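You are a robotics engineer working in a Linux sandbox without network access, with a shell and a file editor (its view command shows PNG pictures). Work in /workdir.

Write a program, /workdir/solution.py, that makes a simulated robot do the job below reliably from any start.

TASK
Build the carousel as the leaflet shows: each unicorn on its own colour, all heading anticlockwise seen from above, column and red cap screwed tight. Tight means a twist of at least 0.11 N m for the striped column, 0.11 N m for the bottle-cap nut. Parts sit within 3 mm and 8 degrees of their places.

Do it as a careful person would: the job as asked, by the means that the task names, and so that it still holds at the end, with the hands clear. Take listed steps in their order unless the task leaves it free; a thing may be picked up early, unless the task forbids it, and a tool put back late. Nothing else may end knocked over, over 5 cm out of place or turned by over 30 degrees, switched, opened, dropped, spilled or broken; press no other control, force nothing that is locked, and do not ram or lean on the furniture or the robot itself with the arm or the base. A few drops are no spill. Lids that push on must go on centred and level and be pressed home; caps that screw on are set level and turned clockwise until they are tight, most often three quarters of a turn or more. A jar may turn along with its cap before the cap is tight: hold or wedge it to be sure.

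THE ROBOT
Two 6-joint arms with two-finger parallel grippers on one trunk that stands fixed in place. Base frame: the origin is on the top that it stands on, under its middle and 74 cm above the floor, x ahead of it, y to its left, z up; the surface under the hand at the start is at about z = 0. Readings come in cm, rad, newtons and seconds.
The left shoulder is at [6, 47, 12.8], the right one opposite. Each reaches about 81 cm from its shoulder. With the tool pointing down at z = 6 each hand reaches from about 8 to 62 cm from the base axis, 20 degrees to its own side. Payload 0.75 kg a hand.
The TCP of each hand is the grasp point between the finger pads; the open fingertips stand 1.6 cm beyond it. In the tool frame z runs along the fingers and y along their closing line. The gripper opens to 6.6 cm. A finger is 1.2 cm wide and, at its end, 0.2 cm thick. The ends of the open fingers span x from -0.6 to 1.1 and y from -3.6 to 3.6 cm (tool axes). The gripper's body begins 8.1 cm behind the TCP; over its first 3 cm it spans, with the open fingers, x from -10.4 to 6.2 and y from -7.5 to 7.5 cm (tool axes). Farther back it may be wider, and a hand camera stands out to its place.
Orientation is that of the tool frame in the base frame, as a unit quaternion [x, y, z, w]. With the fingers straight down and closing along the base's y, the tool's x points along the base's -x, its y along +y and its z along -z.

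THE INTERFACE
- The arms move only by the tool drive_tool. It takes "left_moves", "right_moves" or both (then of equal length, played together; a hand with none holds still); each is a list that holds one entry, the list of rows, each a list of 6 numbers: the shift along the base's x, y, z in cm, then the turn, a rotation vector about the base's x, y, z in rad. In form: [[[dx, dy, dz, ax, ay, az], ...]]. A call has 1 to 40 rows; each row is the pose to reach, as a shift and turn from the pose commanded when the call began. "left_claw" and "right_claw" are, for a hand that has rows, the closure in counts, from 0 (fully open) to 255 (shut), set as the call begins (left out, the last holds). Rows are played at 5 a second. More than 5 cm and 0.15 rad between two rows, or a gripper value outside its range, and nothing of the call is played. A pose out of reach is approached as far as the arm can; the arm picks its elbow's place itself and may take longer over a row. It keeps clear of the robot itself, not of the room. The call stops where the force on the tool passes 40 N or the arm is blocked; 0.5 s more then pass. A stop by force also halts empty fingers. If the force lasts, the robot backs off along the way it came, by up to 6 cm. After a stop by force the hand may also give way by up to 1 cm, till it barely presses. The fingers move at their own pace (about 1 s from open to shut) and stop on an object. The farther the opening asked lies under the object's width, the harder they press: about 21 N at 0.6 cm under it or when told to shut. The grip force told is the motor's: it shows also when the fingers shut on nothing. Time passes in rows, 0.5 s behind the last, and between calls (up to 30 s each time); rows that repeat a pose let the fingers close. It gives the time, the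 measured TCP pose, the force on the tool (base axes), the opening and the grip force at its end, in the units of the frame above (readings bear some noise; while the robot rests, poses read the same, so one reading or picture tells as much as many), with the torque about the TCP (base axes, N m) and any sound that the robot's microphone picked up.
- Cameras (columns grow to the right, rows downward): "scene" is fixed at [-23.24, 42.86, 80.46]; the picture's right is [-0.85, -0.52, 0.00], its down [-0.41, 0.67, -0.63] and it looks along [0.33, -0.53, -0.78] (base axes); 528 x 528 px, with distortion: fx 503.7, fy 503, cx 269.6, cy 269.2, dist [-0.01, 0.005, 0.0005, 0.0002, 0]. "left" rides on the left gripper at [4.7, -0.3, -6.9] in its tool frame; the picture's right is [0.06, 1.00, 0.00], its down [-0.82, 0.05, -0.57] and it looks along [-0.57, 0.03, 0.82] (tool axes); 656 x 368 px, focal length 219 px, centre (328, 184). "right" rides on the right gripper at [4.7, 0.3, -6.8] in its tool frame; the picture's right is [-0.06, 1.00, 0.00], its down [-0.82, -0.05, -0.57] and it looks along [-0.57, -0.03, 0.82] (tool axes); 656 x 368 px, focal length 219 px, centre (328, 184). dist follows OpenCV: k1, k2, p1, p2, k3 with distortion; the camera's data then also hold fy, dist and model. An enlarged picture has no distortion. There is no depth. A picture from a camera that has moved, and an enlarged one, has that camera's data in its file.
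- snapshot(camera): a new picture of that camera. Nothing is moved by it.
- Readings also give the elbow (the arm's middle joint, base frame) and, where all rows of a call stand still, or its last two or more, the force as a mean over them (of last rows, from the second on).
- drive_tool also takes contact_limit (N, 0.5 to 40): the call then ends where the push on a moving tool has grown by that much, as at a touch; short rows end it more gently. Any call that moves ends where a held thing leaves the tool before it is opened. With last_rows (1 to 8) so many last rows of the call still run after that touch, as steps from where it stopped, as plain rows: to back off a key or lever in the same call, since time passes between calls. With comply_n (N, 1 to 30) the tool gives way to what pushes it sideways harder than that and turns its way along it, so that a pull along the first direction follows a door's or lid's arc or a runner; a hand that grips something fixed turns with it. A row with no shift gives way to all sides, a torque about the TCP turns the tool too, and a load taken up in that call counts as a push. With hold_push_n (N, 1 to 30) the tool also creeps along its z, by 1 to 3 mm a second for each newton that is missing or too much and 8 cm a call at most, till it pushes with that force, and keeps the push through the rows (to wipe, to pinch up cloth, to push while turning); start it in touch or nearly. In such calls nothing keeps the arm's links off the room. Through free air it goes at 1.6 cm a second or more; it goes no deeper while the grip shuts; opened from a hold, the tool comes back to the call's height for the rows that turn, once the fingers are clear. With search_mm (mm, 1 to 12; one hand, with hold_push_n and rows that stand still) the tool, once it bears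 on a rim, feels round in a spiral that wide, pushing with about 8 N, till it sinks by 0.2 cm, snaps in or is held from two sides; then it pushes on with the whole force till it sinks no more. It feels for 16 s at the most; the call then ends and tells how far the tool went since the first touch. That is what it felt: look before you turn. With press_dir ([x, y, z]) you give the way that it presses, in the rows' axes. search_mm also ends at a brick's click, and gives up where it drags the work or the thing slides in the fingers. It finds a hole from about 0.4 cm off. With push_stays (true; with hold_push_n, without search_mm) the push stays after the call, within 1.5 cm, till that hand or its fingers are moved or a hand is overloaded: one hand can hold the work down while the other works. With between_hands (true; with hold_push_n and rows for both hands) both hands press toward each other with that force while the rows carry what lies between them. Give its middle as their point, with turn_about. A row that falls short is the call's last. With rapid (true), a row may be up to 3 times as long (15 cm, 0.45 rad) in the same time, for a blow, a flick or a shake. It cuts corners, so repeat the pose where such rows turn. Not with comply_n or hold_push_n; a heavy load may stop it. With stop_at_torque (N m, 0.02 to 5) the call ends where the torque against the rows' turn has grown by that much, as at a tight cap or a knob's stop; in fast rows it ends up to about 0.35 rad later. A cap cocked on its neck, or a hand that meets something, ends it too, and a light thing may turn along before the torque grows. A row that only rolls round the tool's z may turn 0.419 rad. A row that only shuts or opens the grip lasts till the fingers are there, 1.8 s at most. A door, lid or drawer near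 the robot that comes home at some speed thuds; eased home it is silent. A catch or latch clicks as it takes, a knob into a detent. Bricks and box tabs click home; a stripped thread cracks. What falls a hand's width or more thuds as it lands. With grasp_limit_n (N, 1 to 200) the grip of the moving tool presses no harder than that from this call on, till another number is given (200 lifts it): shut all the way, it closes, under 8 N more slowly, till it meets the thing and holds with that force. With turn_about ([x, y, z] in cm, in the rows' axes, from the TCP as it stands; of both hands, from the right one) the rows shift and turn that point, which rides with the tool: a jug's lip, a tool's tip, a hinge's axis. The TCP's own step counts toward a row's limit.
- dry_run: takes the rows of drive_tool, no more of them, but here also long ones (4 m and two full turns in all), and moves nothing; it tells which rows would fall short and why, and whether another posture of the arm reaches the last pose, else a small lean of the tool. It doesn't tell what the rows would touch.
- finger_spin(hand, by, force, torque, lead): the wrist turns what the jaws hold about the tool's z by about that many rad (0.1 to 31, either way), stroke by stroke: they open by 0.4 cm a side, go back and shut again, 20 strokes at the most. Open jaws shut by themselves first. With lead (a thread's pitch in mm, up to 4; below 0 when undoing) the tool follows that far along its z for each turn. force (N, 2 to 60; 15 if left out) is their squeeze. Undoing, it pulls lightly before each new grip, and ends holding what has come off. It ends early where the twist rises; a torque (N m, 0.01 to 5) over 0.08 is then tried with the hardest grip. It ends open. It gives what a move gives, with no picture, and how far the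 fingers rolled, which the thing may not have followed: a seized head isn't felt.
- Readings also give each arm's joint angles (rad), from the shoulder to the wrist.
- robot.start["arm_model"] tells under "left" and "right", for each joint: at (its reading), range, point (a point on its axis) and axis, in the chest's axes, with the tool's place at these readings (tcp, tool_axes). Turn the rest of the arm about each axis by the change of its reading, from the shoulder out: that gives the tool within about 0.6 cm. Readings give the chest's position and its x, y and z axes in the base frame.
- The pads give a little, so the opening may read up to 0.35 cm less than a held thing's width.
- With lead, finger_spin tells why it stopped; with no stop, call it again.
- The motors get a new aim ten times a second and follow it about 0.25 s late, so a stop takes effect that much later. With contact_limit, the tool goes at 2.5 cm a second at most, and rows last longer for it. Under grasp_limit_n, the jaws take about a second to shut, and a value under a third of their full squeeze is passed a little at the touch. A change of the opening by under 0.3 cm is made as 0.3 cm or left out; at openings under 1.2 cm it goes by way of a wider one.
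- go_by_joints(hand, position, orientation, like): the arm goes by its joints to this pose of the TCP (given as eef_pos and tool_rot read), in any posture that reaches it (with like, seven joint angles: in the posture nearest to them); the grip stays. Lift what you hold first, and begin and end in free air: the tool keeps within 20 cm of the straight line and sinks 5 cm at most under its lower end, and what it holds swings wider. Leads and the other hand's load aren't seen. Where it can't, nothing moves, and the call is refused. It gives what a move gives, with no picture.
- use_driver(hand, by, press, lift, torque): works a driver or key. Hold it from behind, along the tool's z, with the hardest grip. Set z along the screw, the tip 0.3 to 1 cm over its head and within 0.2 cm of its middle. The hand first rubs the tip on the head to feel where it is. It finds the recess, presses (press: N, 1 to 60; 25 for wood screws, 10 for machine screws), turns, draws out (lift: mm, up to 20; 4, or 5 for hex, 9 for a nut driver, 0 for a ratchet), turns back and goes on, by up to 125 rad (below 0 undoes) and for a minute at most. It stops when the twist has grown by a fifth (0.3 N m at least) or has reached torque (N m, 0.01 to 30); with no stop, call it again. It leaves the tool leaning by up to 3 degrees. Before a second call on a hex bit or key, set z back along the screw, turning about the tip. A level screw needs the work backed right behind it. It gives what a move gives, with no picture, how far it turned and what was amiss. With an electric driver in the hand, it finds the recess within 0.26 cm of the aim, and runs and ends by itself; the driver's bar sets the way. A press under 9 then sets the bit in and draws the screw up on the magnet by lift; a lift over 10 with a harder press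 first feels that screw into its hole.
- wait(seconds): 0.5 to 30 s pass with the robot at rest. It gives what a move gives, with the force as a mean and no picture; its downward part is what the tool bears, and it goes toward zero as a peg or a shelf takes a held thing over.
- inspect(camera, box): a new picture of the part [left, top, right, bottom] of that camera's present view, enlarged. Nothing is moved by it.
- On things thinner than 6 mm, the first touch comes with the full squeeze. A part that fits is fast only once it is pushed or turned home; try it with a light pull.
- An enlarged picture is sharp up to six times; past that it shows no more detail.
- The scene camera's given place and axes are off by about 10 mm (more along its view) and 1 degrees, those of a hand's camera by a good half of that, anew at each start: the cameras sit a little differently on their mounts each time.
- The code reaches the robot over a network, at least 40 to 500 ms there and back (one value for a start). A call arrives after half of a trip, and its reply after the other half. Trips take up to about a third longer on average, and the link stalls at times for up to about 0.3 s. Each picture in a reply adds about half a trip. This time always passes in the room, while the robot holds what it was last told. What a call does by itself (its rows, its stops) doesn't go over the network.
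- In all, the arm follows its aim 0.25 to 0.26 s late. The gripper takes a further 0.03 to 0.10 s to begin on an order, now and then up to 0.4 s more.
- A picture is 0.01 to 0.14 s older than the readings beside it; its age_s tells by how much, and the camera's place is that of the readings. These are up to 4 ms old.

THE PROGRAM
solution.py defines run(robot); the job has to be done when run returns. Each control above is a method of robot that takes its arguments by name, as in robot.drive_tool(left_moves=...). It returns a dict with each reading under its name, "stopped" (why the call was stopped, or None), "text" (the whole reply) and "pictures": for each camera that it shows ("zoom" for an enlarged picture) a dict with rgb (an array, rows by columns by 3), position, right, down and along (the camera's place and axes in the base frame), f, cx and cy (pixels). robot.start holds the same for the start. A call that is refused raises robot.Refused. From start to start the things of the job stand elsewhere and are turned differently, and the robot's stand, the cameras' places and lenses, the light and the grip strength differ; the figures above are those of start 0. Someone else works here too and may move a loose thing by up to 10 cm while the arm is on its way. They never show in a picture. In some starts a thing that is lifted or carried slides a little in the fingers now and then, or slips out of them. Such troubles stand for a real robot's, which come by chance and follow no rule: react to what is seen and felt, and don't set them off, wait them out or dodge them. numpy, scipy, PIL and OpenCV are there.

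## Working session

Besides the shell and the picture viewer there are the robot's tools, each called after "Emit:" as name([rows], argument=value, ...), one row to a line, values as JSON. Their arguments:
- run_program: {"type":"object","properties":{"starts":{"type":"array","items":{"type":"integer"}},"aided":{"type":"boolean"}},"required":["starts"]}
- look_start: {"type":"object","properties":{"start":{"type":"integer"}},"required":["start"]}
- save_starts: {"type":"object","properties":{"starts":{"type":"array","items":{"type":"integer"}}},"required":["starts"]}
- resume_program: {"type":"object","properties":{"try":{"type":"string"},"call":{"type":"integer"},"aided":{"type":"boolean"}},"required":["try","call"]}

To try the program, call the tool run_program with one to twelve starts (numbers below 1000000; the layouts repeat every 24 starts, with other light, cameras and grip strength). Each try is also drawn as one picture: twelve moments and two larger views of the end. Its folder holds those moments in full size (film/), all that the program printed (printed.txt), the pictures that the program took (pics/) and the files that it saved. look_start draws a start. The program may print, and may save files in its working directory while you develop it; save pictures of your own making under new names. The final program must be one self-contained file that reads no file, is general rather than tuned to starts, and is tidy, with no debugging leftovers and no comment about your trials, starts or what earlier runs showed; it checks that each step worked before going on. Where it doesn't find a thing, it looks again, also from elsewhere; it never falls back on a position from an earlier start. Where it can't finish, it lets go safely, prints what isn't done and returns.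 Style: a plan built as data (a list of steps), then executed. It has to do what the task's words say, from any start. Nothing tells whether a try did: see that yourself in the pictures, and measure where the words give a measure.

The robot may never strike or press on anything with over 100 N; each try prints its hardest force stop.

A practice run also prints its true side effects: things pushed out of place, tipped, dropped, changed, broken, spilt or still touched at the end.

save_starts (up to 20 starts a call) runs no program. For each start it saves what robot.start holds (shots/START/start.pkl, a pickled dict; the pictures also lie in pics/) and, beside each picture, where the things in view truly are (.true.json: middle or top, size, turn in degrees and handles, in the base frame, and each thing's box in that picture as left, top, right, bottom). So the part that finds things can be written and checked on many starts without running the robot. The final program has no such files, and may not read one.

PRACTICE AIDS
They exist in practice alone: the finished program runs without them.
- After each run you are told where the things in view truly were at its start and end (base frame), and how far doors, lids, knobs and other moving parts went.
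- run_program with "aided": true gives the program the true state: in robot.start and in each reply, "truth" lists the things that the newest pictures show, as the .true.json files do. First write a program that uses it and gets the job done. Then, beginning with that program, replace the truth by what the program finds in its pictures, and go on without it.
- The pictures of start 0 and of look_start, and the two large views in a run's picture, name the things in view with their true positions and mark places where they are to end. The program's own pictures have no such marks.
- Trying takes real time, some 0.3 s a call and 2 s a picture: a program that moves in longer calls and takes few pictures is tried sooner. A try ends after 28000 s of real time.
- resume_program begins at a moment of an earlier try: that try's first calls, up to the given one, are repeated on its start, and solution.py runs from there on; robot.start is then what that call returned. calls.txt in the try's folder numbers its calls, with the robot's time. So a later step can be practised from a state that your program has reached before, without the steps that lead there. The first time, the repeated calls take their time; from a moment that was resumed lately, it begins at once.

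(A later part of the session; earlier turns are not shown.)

Emit:
resume_program(try="021_start5", call=1)

```text
start 5: the program crashed; ended at 1 s after 0 calls; force stops 0; side effects: none; picture: runs/022_start5/film.png
truly, at the start (base frame, cm): carousel base middle [20.3, -2.3, 3.8], turned -42.0 degrees; wooden spacer middle [17.1, 22.8, 1.3], turned -81.0 degrees; carousel deck middle [4.9, -23.8, 1.6], turned 95.0 degrees; pink carousel unicorn middle [7.9, 24.0, 4.2], turned -90.0 degrees; yellow carousel unicorn middle [1.9, 24.0, 4.2], turned -90.0 degrees; green carousel unicorn middle [13.9, 24.0, 4.2], turned -90.0 degrees; blue carousel unicorn middle [7.9, 15.0, 4.2], turned -90.0 degrees; purple carousel unicorn middle [13.9, 15.0, 4.2], turned -90.0 degrees; striped canopy middle [22.2, -27.0, 3.0], turned 89.0 degrees; striped column middle [22.0, 15.0, 6.8], turned 90.0 degrees; bottle-cap nut middle [19.3, 27.7, 1.3], turned 121.0 degrees; carousel leaflet middle [45.5, -6.5, 13.3], turned -96.0 degrees; rider board middle [12.5, 19.5, 1.1], turned -90.0 degrees; canopy board middle [13.4, -26.9, 0.3], turned -91.0 degrees
truly, at the end (base frame, cm): carousel base middle [20.3, -2.3, 3.8], turned -42.0 degrees; wooden spacer middle [17.1, 22.8, 1.3], turned -81.0 degrees; carousel deck middle [4.9, -23.8, 1.6], turned 95.0 degrees; pink carousel unicorn middle [7.9, 24.0, 4.2], turned -90.0 degrees; yellow carousel unicorn middle [1.9, 24.0, 4.2], turned -90.0 degrees; green carousel unicorn middle [13.9, 24.0, 4.2], turned -90.0 degrees; blue carousel unicorn middle [7.9, 15.0, 4.2], turned -90.0 degrees; purple carousel unicorn middle [13.9, 15.0, 4.2], turned -90.0 degrees; striped canopy middle [22.2, -27.0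, 3.0], turned 89.0 degrees; striped column middle [22.0, 15.0, 6.8], turned 90.0 degrees; bottle-cap nut middle [19.3, 27.7, 1.3], turned 121.0 degrees; carousel leaflet middle [45.5, -6.5, 13.3], turned -96.0 degrees; rider board middle [12.5, 19.5, 1.1], turned -90.0 degrees; canopy board middle [13.4, -26.9, 0.3], turned -91.0 degrees
Traceback (most recent call last):
  File "solution.py", line 1410, in run
    c = Job(robot); rng = np.random.default_rng(1)
  File "solution.py", line 1330, in _init2
    _init(self, robot); CELL[:] = [self]
    ~~~~~^^^^^^^^^^^^^
  File "solution.py", line 928, in __init__
    self.arms = [Arm(robot, readings, side) for side in ('left', 'right')]
                 ~~~^^^^^^^^^^^^^^^^^^^^^^^
  File "solution.py", line 685, in __init__
    self.lens = View(robot.start['pictures'][side]).moved(inv(self.chain(self.q)[0]))  # in the tool frame
                     ~~~~~~~~~~~~~~~~~~~~~~~^^^^^^
KeyError: 'left'
```

Emit:
run_program(starts=[13], aided=true)

```text
start 13: the program ran to its end; ended at 55 s after 49 calls; force stops 0; side effects: none; picture: runs/023_start13/film.png
truly, at the start (base frame, cm): carousel base middle [17.5, -1.0, 3.8], turned -107.0 degrees; wooden spacer middle [-1.3, 27.8, 1.1], turned 147.0 degrees; carousel deck middle [0.9, -29.6, 1.6], turned -78.0 degrees; pink carousel unicorn middle [8.7, 24.5, 4.2], turned -92.0 degrees; yellow carousel unicorn middle [2.7, 24.7, 4.2], turned -92.0 degrees; green carousel unicorn middle [14.7, 24.3, 4.2], turned -92.0 degrees; blue carousel unicorn middle [8.4, 15.5, 4.2], turned -92.0 degrees; purple carousel unicorn middle [14.4, 15.3, 4.2], turned -92.0 degrees; striped canopy middle [23.2, -27.5, 3.0], turned -171.0 degrees; striped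 column middle [22.5, 15.0, 6.8], turned 88.0 degrees; bottle-cap nut middle [20.8, 26.9, 1.3], turned -113.0 degrees; carousel leaflet middle [43.4, 4.0, 13.3], turned -91.0 degrees; rider board middle [13.1, 19.8, 1.1], turned -92.0 degrees; canopy board middle [12.5, -23.4, 0.3], turned -85.0 degrees
truly, at the end (base frame, cm): carousel base middle [17.5, -1.0, 3.8], turned -107.0 degrees; wooden spacer middle [-1.3, 27.8, 1.1], turned 147.0 degrees; carousel deck middle [0.9, -29.6, 1.6], turned -78.0 degrees; pink carousel unicorn middle [8.7, 24.5, 4.2], turned -92.0 degrees; yellow carousel unicorn middle [2.7, 24.7, 4.2], turned -92.0 degrees; green carousel unicorn middle [14.7, 24.3, 4.2], turned -92.0 degrees; blue carousel unicorn middle [8.4, 15.5, 4.2], turned -92.0 degrees; purple carousel unicorn middle [14.4, 15.3, 4.2], turned -92.0 degrees; striped canopy middle [23.2, -27.5, 3.0], turned -171.0 degrees; striped column middle [22.5, 15.0, 6.8], turned 88.0 degrees; bottle-cap nut middle [20.8, 26.9, 1.3], turned -113.0 degrees; canopy board middle [12.5, -23.4, 0.3], turned -85.0 degrees; carousel leaflet middle [43.4, 4.0, 13.3], turned -91.0 degrees; rider board middle [13.1, 19.8, 1.1], turned -92.0 degrees
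0.0  0.0  0.0  0.0] dq [-0.1 -0.2  0.7 -0.0 -1.2 -0.0] [0.05, -0.08, 0.03]
  du [ 0.0  0.0  0.0  0.0  0.0  0.0] dq [ 0.1 -0.0  0.3  0.0  0.4  0.0] [0.04, -0.07, 0.02]
  du [ 0.0  0.0  0.0  0.0  0.0  0.0] dq [-0.0  0.2  0.1  0.0 -0.0 -0.0] [0.04, -0.07, 0.01]
  du [ 1.0  0.0  0.0  0.0  0.0  0.0] dq [ 0.0 -0.4  0.6  0.0 -1.1  0.0] [0.04, -0.08, 0.01]
  du [ 1.0  0.0  0.0  0.0  0.0  0.0] dq [ 0.2 -0.3  1.6  0.1 -1.2 -0.0] [0.03, -0.08, -0.02]
  du [ 1.0  0.0  0.0  0.0  0.0  0.0] dq [ 0.3 -0.0  0.4  0.1  0.4  0.0] [0.01, -0.07, -0.03]
  du [ 1.0  0.0  0.0  0.0  0.0  0.0] dq [ 3.9 -0.0 -0.3 -1.0 -0.3  2.0] [-0.15, -0.13, -0.02]
  du [ 1.0  0.0  0.0  0.0  0.0  0.0] dq [ 0.0 -0.2 -0.1 -0.0  0.0  0.0] [-0.15, -0.13, -0.01]
  du [ 1.0  0.0  0.0  0.0  0.0  0.0] dq [ 0.4 -0.5  0.9  1.1 -0.8 -2.0] [-0.2, -0.14, -0.01]
  du [ 0.0  0.0  2.0  0.0  0.0  0.0] dq [ 0.4 -0.1  0.9 -0.6 -0.2  0.0] [-0.21, -0.13, -0.03]
  du [ 0.0  0.0  2.0  0.0  0.0  0.0] dq [ 0.1  0.7 -0.5  0.0  5.3  0.0] [-0.24, -0.01, -0.05]
  du [ 0.0  0.0  2.0  0.0  0.0  0.0] dq [ 0.2 -0.2  0.6  0.1 -0.4 -0.0] [-0.25, -0.01, -0.06]
  du [ 0.0  0.0  2.0  0.0  0.0  0.0] dq [ 0.1 -0.4  9.9  0.0 -4.9  0.0] [-0.28, 0.07, -0.33]
  du [ 0.0  0.0  2.0  0.0  0.0  0.0] dq [ 0.1 -1.0  2.1  0.0 -1.3  0.0] [-0.29, 0.08, -0.34]
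  du [ 0.0  0.0  2.0  0.0  0.0  0.0] dq [ 0.4  0.2  1.9  0.2 -2.2 -0.0] [-0.31, 0.06, -0.41]
  du [ 0.0  0.0 -2.0  0.0  0.0  0.0] dq [ 0.1  0.2  0.4  0.0  0.3  0.0] [-0.32, 0.07, -0.43]
  du [ 0.0  0.0 -2.0  0.0  0.0  0.0] dq [ 0.1 -0.3  0.2  0.0  0.4  0.0] [-0.33, 0.08, -0.42]
  du [ 0.0  0.0 -2.0  0.0  0.0  0.0] dq [ 0.0 -0.3 -0.1 -0.0  0.0  0.0] [-0.33, 0.08, -0.4]
  du [ 0.0  0.0 -2.0  0.0  0.0  0.0] dq [-0.0  0.2 -2.6 -0.0  4.2 -0.0] [-0.34, 0.13, -0.33]
  du [ 0.0  0.0 -2.0  0.0  0.0  0.0] dq [-0.1  0.5 -3.0 -0.0 -4.3  0.0] [-0.3, -0.03, -0.27]
  du [ 0.0  0.0 -2.0  0.0  0.0  0.0] dq [ 0.9 -0.1 -4.9  0.3  4.1 -0.0] [-0.35, -0.05, -0.12]
  du [-1.0  0.0  0.0  0.0  0.0  0.0] dq [ 0.0 -0.3 -0.5 -0.4 -0.3  0.0] [-0.33, -0.06, -0.09]
  du [-1.0  0.0  0.0  0.0  0.0  0.0] dq [-0.1  0.6 -1.7  0.4  1.0 -0.0] [-0.33, -0.07, -0.07]
  du [-1.0  0.0  0.0  0.0  0.0  0.0] dq [-0.5 -0.4 -0.4 -0.2 -0.2  0.0] [-0.3, -0.08, -0.04]
  du [-1.0  0.0  0.0  0.0  0.0  0.0] dq [-0.1 -0.2 -0.4 -0.0 -0.3 -0.0] [-0.29, -0.09, -0.02]
  du [-1.0  0.0  0.0  0.0  0.0  0.0] dq [-0.0 -0.2  0.7 -0.0 -0.1  0.0] [-0.29, -0.08, -0.03]
  du [-1.0  0.0  0.0  0.0  0.0  0.0] dq [-1.8  0.0 -0.1  0.1  0.9 -2.0] [-0.21, -0.04, -0.03]
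```

```bash
cd /workdir; head -22 runs/023_start13/printed.txt
```

```text
went [0.18, 0.21, 0.31] [-0.1, -0.0, 0.1]
  du [ 0.0  0.0  0.0  0.0  0.0  0.0] dq [ 0.1  0.3 -1.5  0.0  0.3  0.0] [0.18, 0.17, 0.34]
  du [ 0.0  0.0  0.0  0.0  0.0  0.0] dq [ 0.1  0.3 -1.3  0.0  0.1  0.0] [0.19, 0.15, 0.36]
  du [ 0.0  0.0  0.0  0.0  0.0  0.0] dq [ 0.3 -0.4 -0.0  0.1  0.2 -0.0] [0.16, 0.15, 0.38]
  du [ 0.0  0.0  0.0  0.0  0.0  0.0] dq [ 0.0  0.3 -1.2  0.0  0.6  0.0] [0.17, 0.14, 0.4]
  du [ 5.2 20.6  5.2  0.0 -6.0  5.3] dq [ 4.0  7.2  4.9 -0.4 -12.3  3.0] [0.04, -0.12, -0.11]
  du [-2.1  0.5 -13.5  0.0 14.3 -2.8] dq [ 0.6  0.4  0.4  0.2  8.1 -0.0] [-0.06, 0.07, -0.14]
  du [-2.7 -29.5 -3.1  0.0 -3.5  0.0] dq [-0.4  0.9 -7.6 -2.2  4.9 -0.0] [0.03, 0.05, 0.04]
  du [ 4.8 -0.6 11.9  0.0 -6.6  0.0] dq [ 0.4 -0.4  5.1  0.2 -10.6  0.0] [0.04, -0.11, -0.09]
  du [ 0.2 -3.8  4.2  0.0  3.5  0.0] dq [ 0.3 -0.8  1.1  0.1 -0.4 -0.0] [0.02, -0.1, -0.08]
  du [-2.1 -3.4  3.6  0.0  0.0  0.0] dq [ 0.2 -2.9  7.1  0.1  4.0 -0.0] [-0.06, 0.14, -0.14]
  du [-2.4 30.2 -15.6  0.0  0.0  0.0] dq [ 0.0  0.4 -7.4  2.0  2.4  2.0] [-0.08, 0.04, 0.06]
  du [-1.1  2.2 -2.1  0.0  0.0  0.0] dq [-0.4  2.1 -6.3 -0.2  0.6  0.0] [-0.03, -0.07, 0.14]
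  du [-0.7  0.8 12.2  0.0  0.0  0.0] dq [-1.7 -0.6  4.3 -0.3 -2.3 -2.0] [0.05, -0.01, 0.04]
  du [ 5.0 -14.6  1.0  0.0  0.0  0.0] dq [ 0.7  0.9  0.2 -0.1  5.3  0.0] [-0.01, 0.11, -0.01]
  du [ 0.2 16.7 -13.8  0.0  0.0  0.0] dq [ 0.6  2.6 -6.2  0.2 -0.6  2.0] [-0.01, -0.04, 0.04]
  du [-4.5 -14.6 11.2  0.0  0.0  0.0] dq [ 0.0  0.0  0.0  0.0  0.0  0.0] [-0.01, -0.04, 0.04]
  du [ 2.1  0.0 -4.9  0.0  0.0  0.0] dq [ 0.1 -0.1  0.2 -2.0 -1.7  0.0] [0.04, -0.07, 0.04]
28 settle n13 r 0.079 [0.03, -0.06, 0.04] [-0.1, -0.1, 0.1] trim [-2.0, -3.0, -1.0, -2.0, -1.0, -1.0]
  du [ 0.0  0.0  0.0  0.0  0.0  0.0] dq [-0.1 -0.2  0.7 -0.0 -1.2 -0.0] [0.05, -0.08, 0.03]
  du [ 0.0  0.0  0.0  0.0  0.0  0.0] dq [ 0.1 -0.0  0.3  0.0  0.4  0.0] [0.04, -0.07, 0.02]
  du [ 0.0  0.0  0.0  0.0  0.0  0.0] dq [-0.0  0.2  0.1  0.0 -0.0 -0.0] [0.04, -0.07, 0.01]
```

```bash
cd /workdir/s; wc -l *.py; cat a_geo.py b_vis.py
```

```text
   99 a_geo.py
  229 b_vis.py
  288 c_parts.py
  299 d_arm.py
  103 dev.py
  203 e_cell.py
   61 exp1.py
   23 exp2.py
   14 exp3.py
   29 exp4.py
   29 exp5.py
   51 exp6.py
   24 exp7.py
  187 f_job.py
    1 res.py
 1640 total
"""Builds the unicorn carousel: spacer, deck, column, five unicorns, canopy and cap. Lengths are in cm."""
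import copy
from functools import lru_cache

import cv2
import numpy as np
from scipy.optimize import least_squares
from scipy.spatial import cKDTree
from scipy.spatial.transform import Rotation


class Trouble(Exception):
    """A step did not go as it should."""


# ---------------------------------------------------------------- geometry

UP = np.array([0., 0., 1.])


def norm(v):
    return np.linalg.norm(v, axis=-1)


def unit(v):
    v = np.asarray(v, float)
    return v / np.maximum(norm(v), 1e-9)[..., None]


def ramp(x, a, b):
    return np.clip((x - a) / (b - a), 0, 1)


def wrap(angle):
    return (angle + np.pi) % (2 * np.pi) - np.pi


def pose(place=(0, 0, 0), turn=(0, 0, 0)):
    """A 4 x 4 pose from a place and a rotation vector or matrix."""
    T, turn = np.eye(4), np.array(turn, float)
    T[:3, :3] = turn if turn.ndim == 2 else cv2.Rodrigues(turn)[0]
    T[:3, 3] = place
    return T


def inv(T):
    return pose(-T[:3, 3] @ T[:3, :3], T[:3, :3].T)


def moved(T, X):
    return np.asarray(X, float) @ T[:3, :3].T + T[:3, 3]


def rotvec(T):
    return Rotation.from_matrix(T[:3, :3]).as_rotvec()


def gap_to(A, B):
    """The shift and the turn that lead from pose A to pose B."""
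    return np.r_[B[:3, 3] - A[:3, 3], rotvec(B @ inv(A))]


def shifted(T, by):
    return pose(by) @ T


def raised(T, height):
    return shifted(T, height * UP)


def between(A, B, share):
    gap = gap_to(A, B) * share
    return pose(A[:3, 3] + gap[:3], pose(turn=gap[3:])[:3, :3] @ A[:3, :3])


def yawed(degrees, place=(0, 0, 0)):
    return pose(place, np.radians(degrees) * UP)


def yaw_of(T):
    return np.degrees(np.arctan2(T[1, 0] - T[0, 1], T[0, 0] + T[1, 1]))


def tilt_of(T):
    return np.degrees(np.arccos(np.clip(T[2, 2], -1, 1)))


def hand_pose(place, yaw, pitch=0):
    """Fingers down, the camera looking toward yaw, and the fingertips swung that way by pitch (degrees)."""
    return yawed(yaw, place) @ pose(turn=(0, np.radians(180 - pitch), 0))


def ring(n, start=0, end=2 * np.pi):
    a = start + (end - start) * (np.arange(n) + .5) / n
    return np.c_[np.cos(a), np.sin(a), 0 * a]


def bearing(degrees):
    return yawed(degrees)[:3, 0]


# ---------------------------------------------------------------- pictures

# Middle and half width of the hue (degrees), least and most saturation there, and its fall for each degree more.
PAINTS = {'wood': (39, 15, .26, .56, .014), 'yellow': (54, 12, .47, 1, .014), 'gold': (36, 3, .7, 1, 0),
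          'green': (132, 22, .24, 1, 0), 'blue': (202, 14, .26, 1, 0), 'purple': (285, 23, .21, 1, 0),
          'pink': (337, 17, .2, .56, 0), 'red': (3, 9, .56, 1, 0)}


def likeness(rgb, paints):
    """How well colours fit any of the named paints, from 0 to 1. A leading '!' asks for none of them."""
    if paints == 'any':
        return np.ones(rgb.shape[:-1], np.float32)
    hsv = cv2.cvtColor(np.ascontiguousarray(rgb, np.float32).reshape(-1, 1, 3), cv2.COLOR_RGB2HSV)
    h, s, v = np.moveaxis(hsv.reshape(rgb.shape), -1, 0)
    best = np.zeros_like(h)
    for name in paints.lstrip('!').split():
        if name == 'grey':
            match = ramp(s, .32, .18)
        elif name == 'white':
            match = ramp(s, .32, .18) * ramp(v, 50, 80)
        elif name == 'lit':
            match = ramp(v, 55, 75)
        elif name == 'black':
            match = ramp(v, 135, 95) * ramp(s * v, 45, 25)
        else:
            hue, half, least, most, fall = PAINTS[name]
            off = (h - hue + 180) % 360 - 180
            match = (ramp(np.abs(off), half + 5, half) * ramp(v, 12, 28)
                     * ramp(s + fall * off, least - .08, least + .02) * ramp(s + fall * off, most + .1, most))
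        best = np.maximum(best, match)
    return 1 - best if paints[0] == '!' else best


class View:
    """A picture, its camera's pose, and a mask of what is covered in it."""

    def __init__(self, picture):
        self.image = picture['rgb'].astype(np.float32)
        self.focal, self.centre = picture['f'], np.array([picture['cx'], picture['cy']]) - .5
        axes = Rotation.from_matrix(np.c_[picture['right'], picture['down'], picture['along']])
        self.T = pose(picture['position'], axes.as_matrix())
        self.covered = np.zeros(self.image.shape[:2], np.uint8)
        self.maps = {}

    def moved(self, T):
        other = copy.copy(self)
        other.T, other.covered = T @ self.T, self.covered.copy()
        return other

    def halved(self):
        if 'half' not in self.maps:
            self.maps['half'] = cv2.pyrDown(self.image), {}
        other = copy.copy(self)
        (other.image, other.maps), other.covered = self.maps['half'], self.covered[::2, ::2]
        other.focal, other.centre = self.focal / 2, self.centre / 2
        return other

    def eye(self, T):
        """The camera's place in the frame T."""
        return moved(inv(T), self.T[:3, 3])

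    def project(self, X):
        d = moved(inv(self.T), X)
        return self.centre + self.focal * d[..., :2] / np.maximum(d[..., 2:], .02)

    def cover(self, points):
        """Masks the convex body that these points span."""
        points = points[moved(inv(self.T), points)[:, 2] > .3]
        if len(points) > 2:
            hull = cv2.convexHull(np.round(self.project(points)).clip(-30000, 30000).astype(np.int32))
            cv2.fillConvexPoly(self.covered, hull, 1)
            cv2.polylines(self.covered, [hull], True, 1, 5)

    def pixels(self, uv):
        height, width = self.covered.shape
        return (uv[..., 1] + .5).clip(0, height - 1).astype(int), (uv[..., 0] + .5).clip(0, width - 1).astype(int)

    def sees(self, uv, margin=2):
        inside = (uv > margin) & (uv < np.array(self.covered.shape[::-1]) - 1 - margin)
        return inside[..., 0] & inside[..., 1] & (self.covered[self.pixels(uv)] == 0)

    def sample(self, uv):
        return cv2.remap(self.image, uv.astype(np.float32), None, cv2.INTER_CUBIC,
                         borderMode=cv2.BORDER_REPLICATE).clip(0, 255)

    def paint(self, paints, spread=0):
        """The likeness of each pixel to these paints, at its best within so many pixels."""
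        if (paints, spread) not in self.maps:
            if spread:
                found = cv2.dilate(cv2.blur(self.paint(paints), (2, 2)), np.ones((2 * spread + 1,) * 2, np.uint8))
            elif paints[0] == '!':
                found = 1 - self.paint(paints[1:])
            elif paints == 'hole':
                value = cv2.GaussianBlur(self.image.max(2), (0, 0), .6)
                around = cv2.morphologyEx(value, cv2.MORPH_CLOSE, np.ones((int(self.focal / 9) | 1,) * 2, np.uint8))
                found = ramp(value / (around + 1), .8, .5)
            else:
                found = likeness(self.image, paints)
            self.maps[paints, spread] = found
        return self.maps[paints, spread]


class Edge:
    """Points of an outline, the step from each to the next, the way out of it, and the paints on its two sides."""

    def __init__(self, X, along, out, inside='any', outside='any', shown=True, weight=1., darker=0):
        self.X, self.along, self.out = X, np.broadcast_to(along, X.shape), np.broadcast_to(out, X.shape)
        self.kind = inside, outside, weight, darker
        self.shown = np.ones(len(X), bool) & shown

    def moved(self, T):
        return Edge(moved(T, self.X), self.along @ T[:3, :3].T, self.out @ T[:3, :3].T, *self.kind[:2], self.shown, *self.kind[2:])

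    def facing(self, eye, sign=1, least=0.):
        self.shown &= sign * (unit(eye - self.X) * self.out).sum(1) > least
        return self


def merged(edges):
    """The shown points of these edges, as one edge of each kind."""
    return [Edge(*(np.concatenate([getattr(edge, name)[edge.shown] for edge in edges if edge.kind == kind])
                   for name in ('X', 'along', 'out')), *kind[:2], True, *kind[2:])
            for kind in dict.fromkeys(edge.kind for edge in edges)]


def circle(radius, z, n, *paints, arc=(0, 2 * np.pi), **more):
    u = ring(n, *arc)
    return Edge(u * radius + z * UP, np.cross(UP, u) * radius * (arc[1] - arc[0]) / n, u, *paints, **more)


def line(a, b, n, out, *paints, **more):
    a, b = np.asarray(a, float), np.asarray(b, float)
    return Edge(a + np.outer((np.arange(n) + .5) / n, b - a), (b - a) / n, np.asarray(out, float), *paints, **more)


def flanks(radius, low, high, eye, n, *paints, **more):
    """The two sides of an upright cylinder, as the eye sees them."""
    distance = max(norm(eye[:2]), 1e-6)
    spread = np.arccos(min(radius / distance, 1))
    ways = [bearing(np.degrees(np.arctan2(eye[1], eye[0]) + sign * spread)) for sign in (-1, 1)]
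    return [line(u * radius + low * UP, u * radius + high * UP, n, u, *paints, shown=distance > 1.3 * radius, **more)
            for u in ways]


def rounded_rim(radius, z, rounding, eye, n, *paints, **more):
    """The upper rim of a cylinder with a rounded edge, where it is a silhouette."""
    u = ring(n)
    core = u * (radius - rounding) + (z - rounding) * UP
    outward, upward = ((eye - core) * u).sum(1), eye[2] - core[:, 2]
    slope = np.arctan2(upward, outward) - np.arccos(np.minimum(rounding / np.hypot(outward, upward), 1))
    normal = u * np.cos(slope)[:, None] + np.outer(np.sin(slope), UP)
    return Edge(core + rounding * normal, np.cross(UP, u) * radius * 2 * np.pi / n, normal, *paints,
                shown=(slope > 0) & (slope < np.pi / 2), **more)


def find_edges(view, edges, T, reach):
    """Seeks the picture's edge across each outline point, up to reach pixels away.

    Gives the points, their finds, normals and weights, and the weight of all that was sought."""
    across = np.arange(-int(reach) - 4, int(reach) + 4.1, .5)
    found, sought = [(np.zeros((0, 3)), np.zeros((0, 2)), np.zeros((0, 2)), np.zeros(0))], 0.
    for edge in merged(edges):
        inside, outside, weight, darker = edge.kind
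        uv = view.project(moved(T, edge.X))
        use = view.sees(uv, 3)
        if not use.any():
            continue
        X, uv = edge.X[use], uv[use]
        tangent = view.project(moved(T, X + .1 * edge.along[use])) - uv
        weight, tangent = weight * np.minimum(norm(tangent) / .3, 1), unit(tangent)
        normal = tangent[:, ::-1] * [1, -1]
        normal[((view.project(moved(T, X + .01 * edge.out[use])) - uv) * normal).sum(1) < 0] *= -1
        spots = uv[:, None] + across[:, None] * normal[:, None]
        profile = sum(view.sample(spots + k * tangent[:, None]) for k in (-1, 0, 1)) / 3
        change = np.roll(profile, -2, 1) - np.roll(profile, 2, 1)
        light = change.mean(2)
        strength = np.sqrt(light ** 2 + 2 * ((change - light[..., None]) ** 2).sum(2))
        score = np.sqrt(ramp(strength / (profile.mean(2) + 30), .03, .25))
        score *= np.roll(likeness(profile, inside), 4, 1) * np.roll(likeness(profile, outside), -4, 1)
        score *= (strength >= np.roll(strength, 1, 1)) & (strength >= np.roll(strength, -1, 1))
        score *= (darker * light >= 0) & (np.abs(across) <= reach) & view.sees(spots)
        row, best = np.arange(len(X)), np.argmax(score * np.exp(-.7 * (across / reach) ** 2), 1).clip(1, len(across) - 2)
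        before, peak, after = (strength[row, best + k] for k in (-1, 0, 1))
        offset = across[best] + np.clip(.25 * (before - after) / np.minimum(before - 2 * peak + after, -1e-3), -.25, .25)
        good = score[row, best] > .2
        sought += weight.sum()
        found.append((X[good], (uv + offset[:, None] * normal)[good], normal[good], (weight * score[row, best])[good]))
    return [np.concatenate(column) for column in zip(*found)], sought


class Fit:
    """The pose within reach of a guess that puts an outline on the pictures' edges.

    slack is the spread of the guess along and about its own axes (cm, rad). share tells how much of the visible
    outline lies on edges, and support how much outline that is."""

    def __init__(self, views, outline, guess, slack, reach=.6):
        prior = np.diag(1 / np.r_[np.broadcast_to(slack[0], 3), np.broadcast_to(slack[1], 3)] ** 2)
        T, rounds_left = guess, 2
        while rounds_left:
            finds = []
            for view in views:
                pixels = reach * view.focal / norm(view.eye(T))
                while pixels > 9:
                    view, pixels = view.halved(), pixels / 2
                finds.append((view, max(pixels, 2.5), *find_edges(view, outline(view.eye(T)), T, max(pixels, 2.5))))
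            for turn in range(4):
                off = inv(guess) @ T
                H, b, self.support = prior.copy(), -prior @ np.r_[off[:3, 3], rotvec(off)], 0.
                for view, pixels, (X, uv, normal, weight), _ in finds:
                    seen, scale = inv(view.T) @ T, max(.5, pixels / (1 + 1.3 * turn))
                    d = moved(seen, X)
                    miss = ((uv - view.project(moved(T, X))) * normal).sum(1)
                    G = np.c_[normal, -(normal * d[:, :2]).sum(1) / d[:, 2]] * (view.focal / d[:, 2:]) @ seen[:3, :3]
                    J = np.c_[G, np.cross(X, G)]
                    w = weight / (1 + (miss / scale) ** 2) ** 2 / (2 * scale) ** 2
                    H += J.T @ (J * w[:, None])
                    b += J.T @ (w * miss)
                    self.support += weight[np.abs(miss) < 1.2].sum()
                step = np.linalg.solve(H, b)
                T = T @ pose(step[:3], step[3:])
            rounds_left -= all(reach * view.focal / norm(view.eye(T)) < 4 for view in views)
            reach *= .6
        self.T, self.spread = T, np.sqrt(np.diag(np.linalg.inv(H)))
        self.sought = sum(find[3] for find in finds)
        self.share = self.support / max(self.sought, 1)
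        self.merit = self.support * self.share
```

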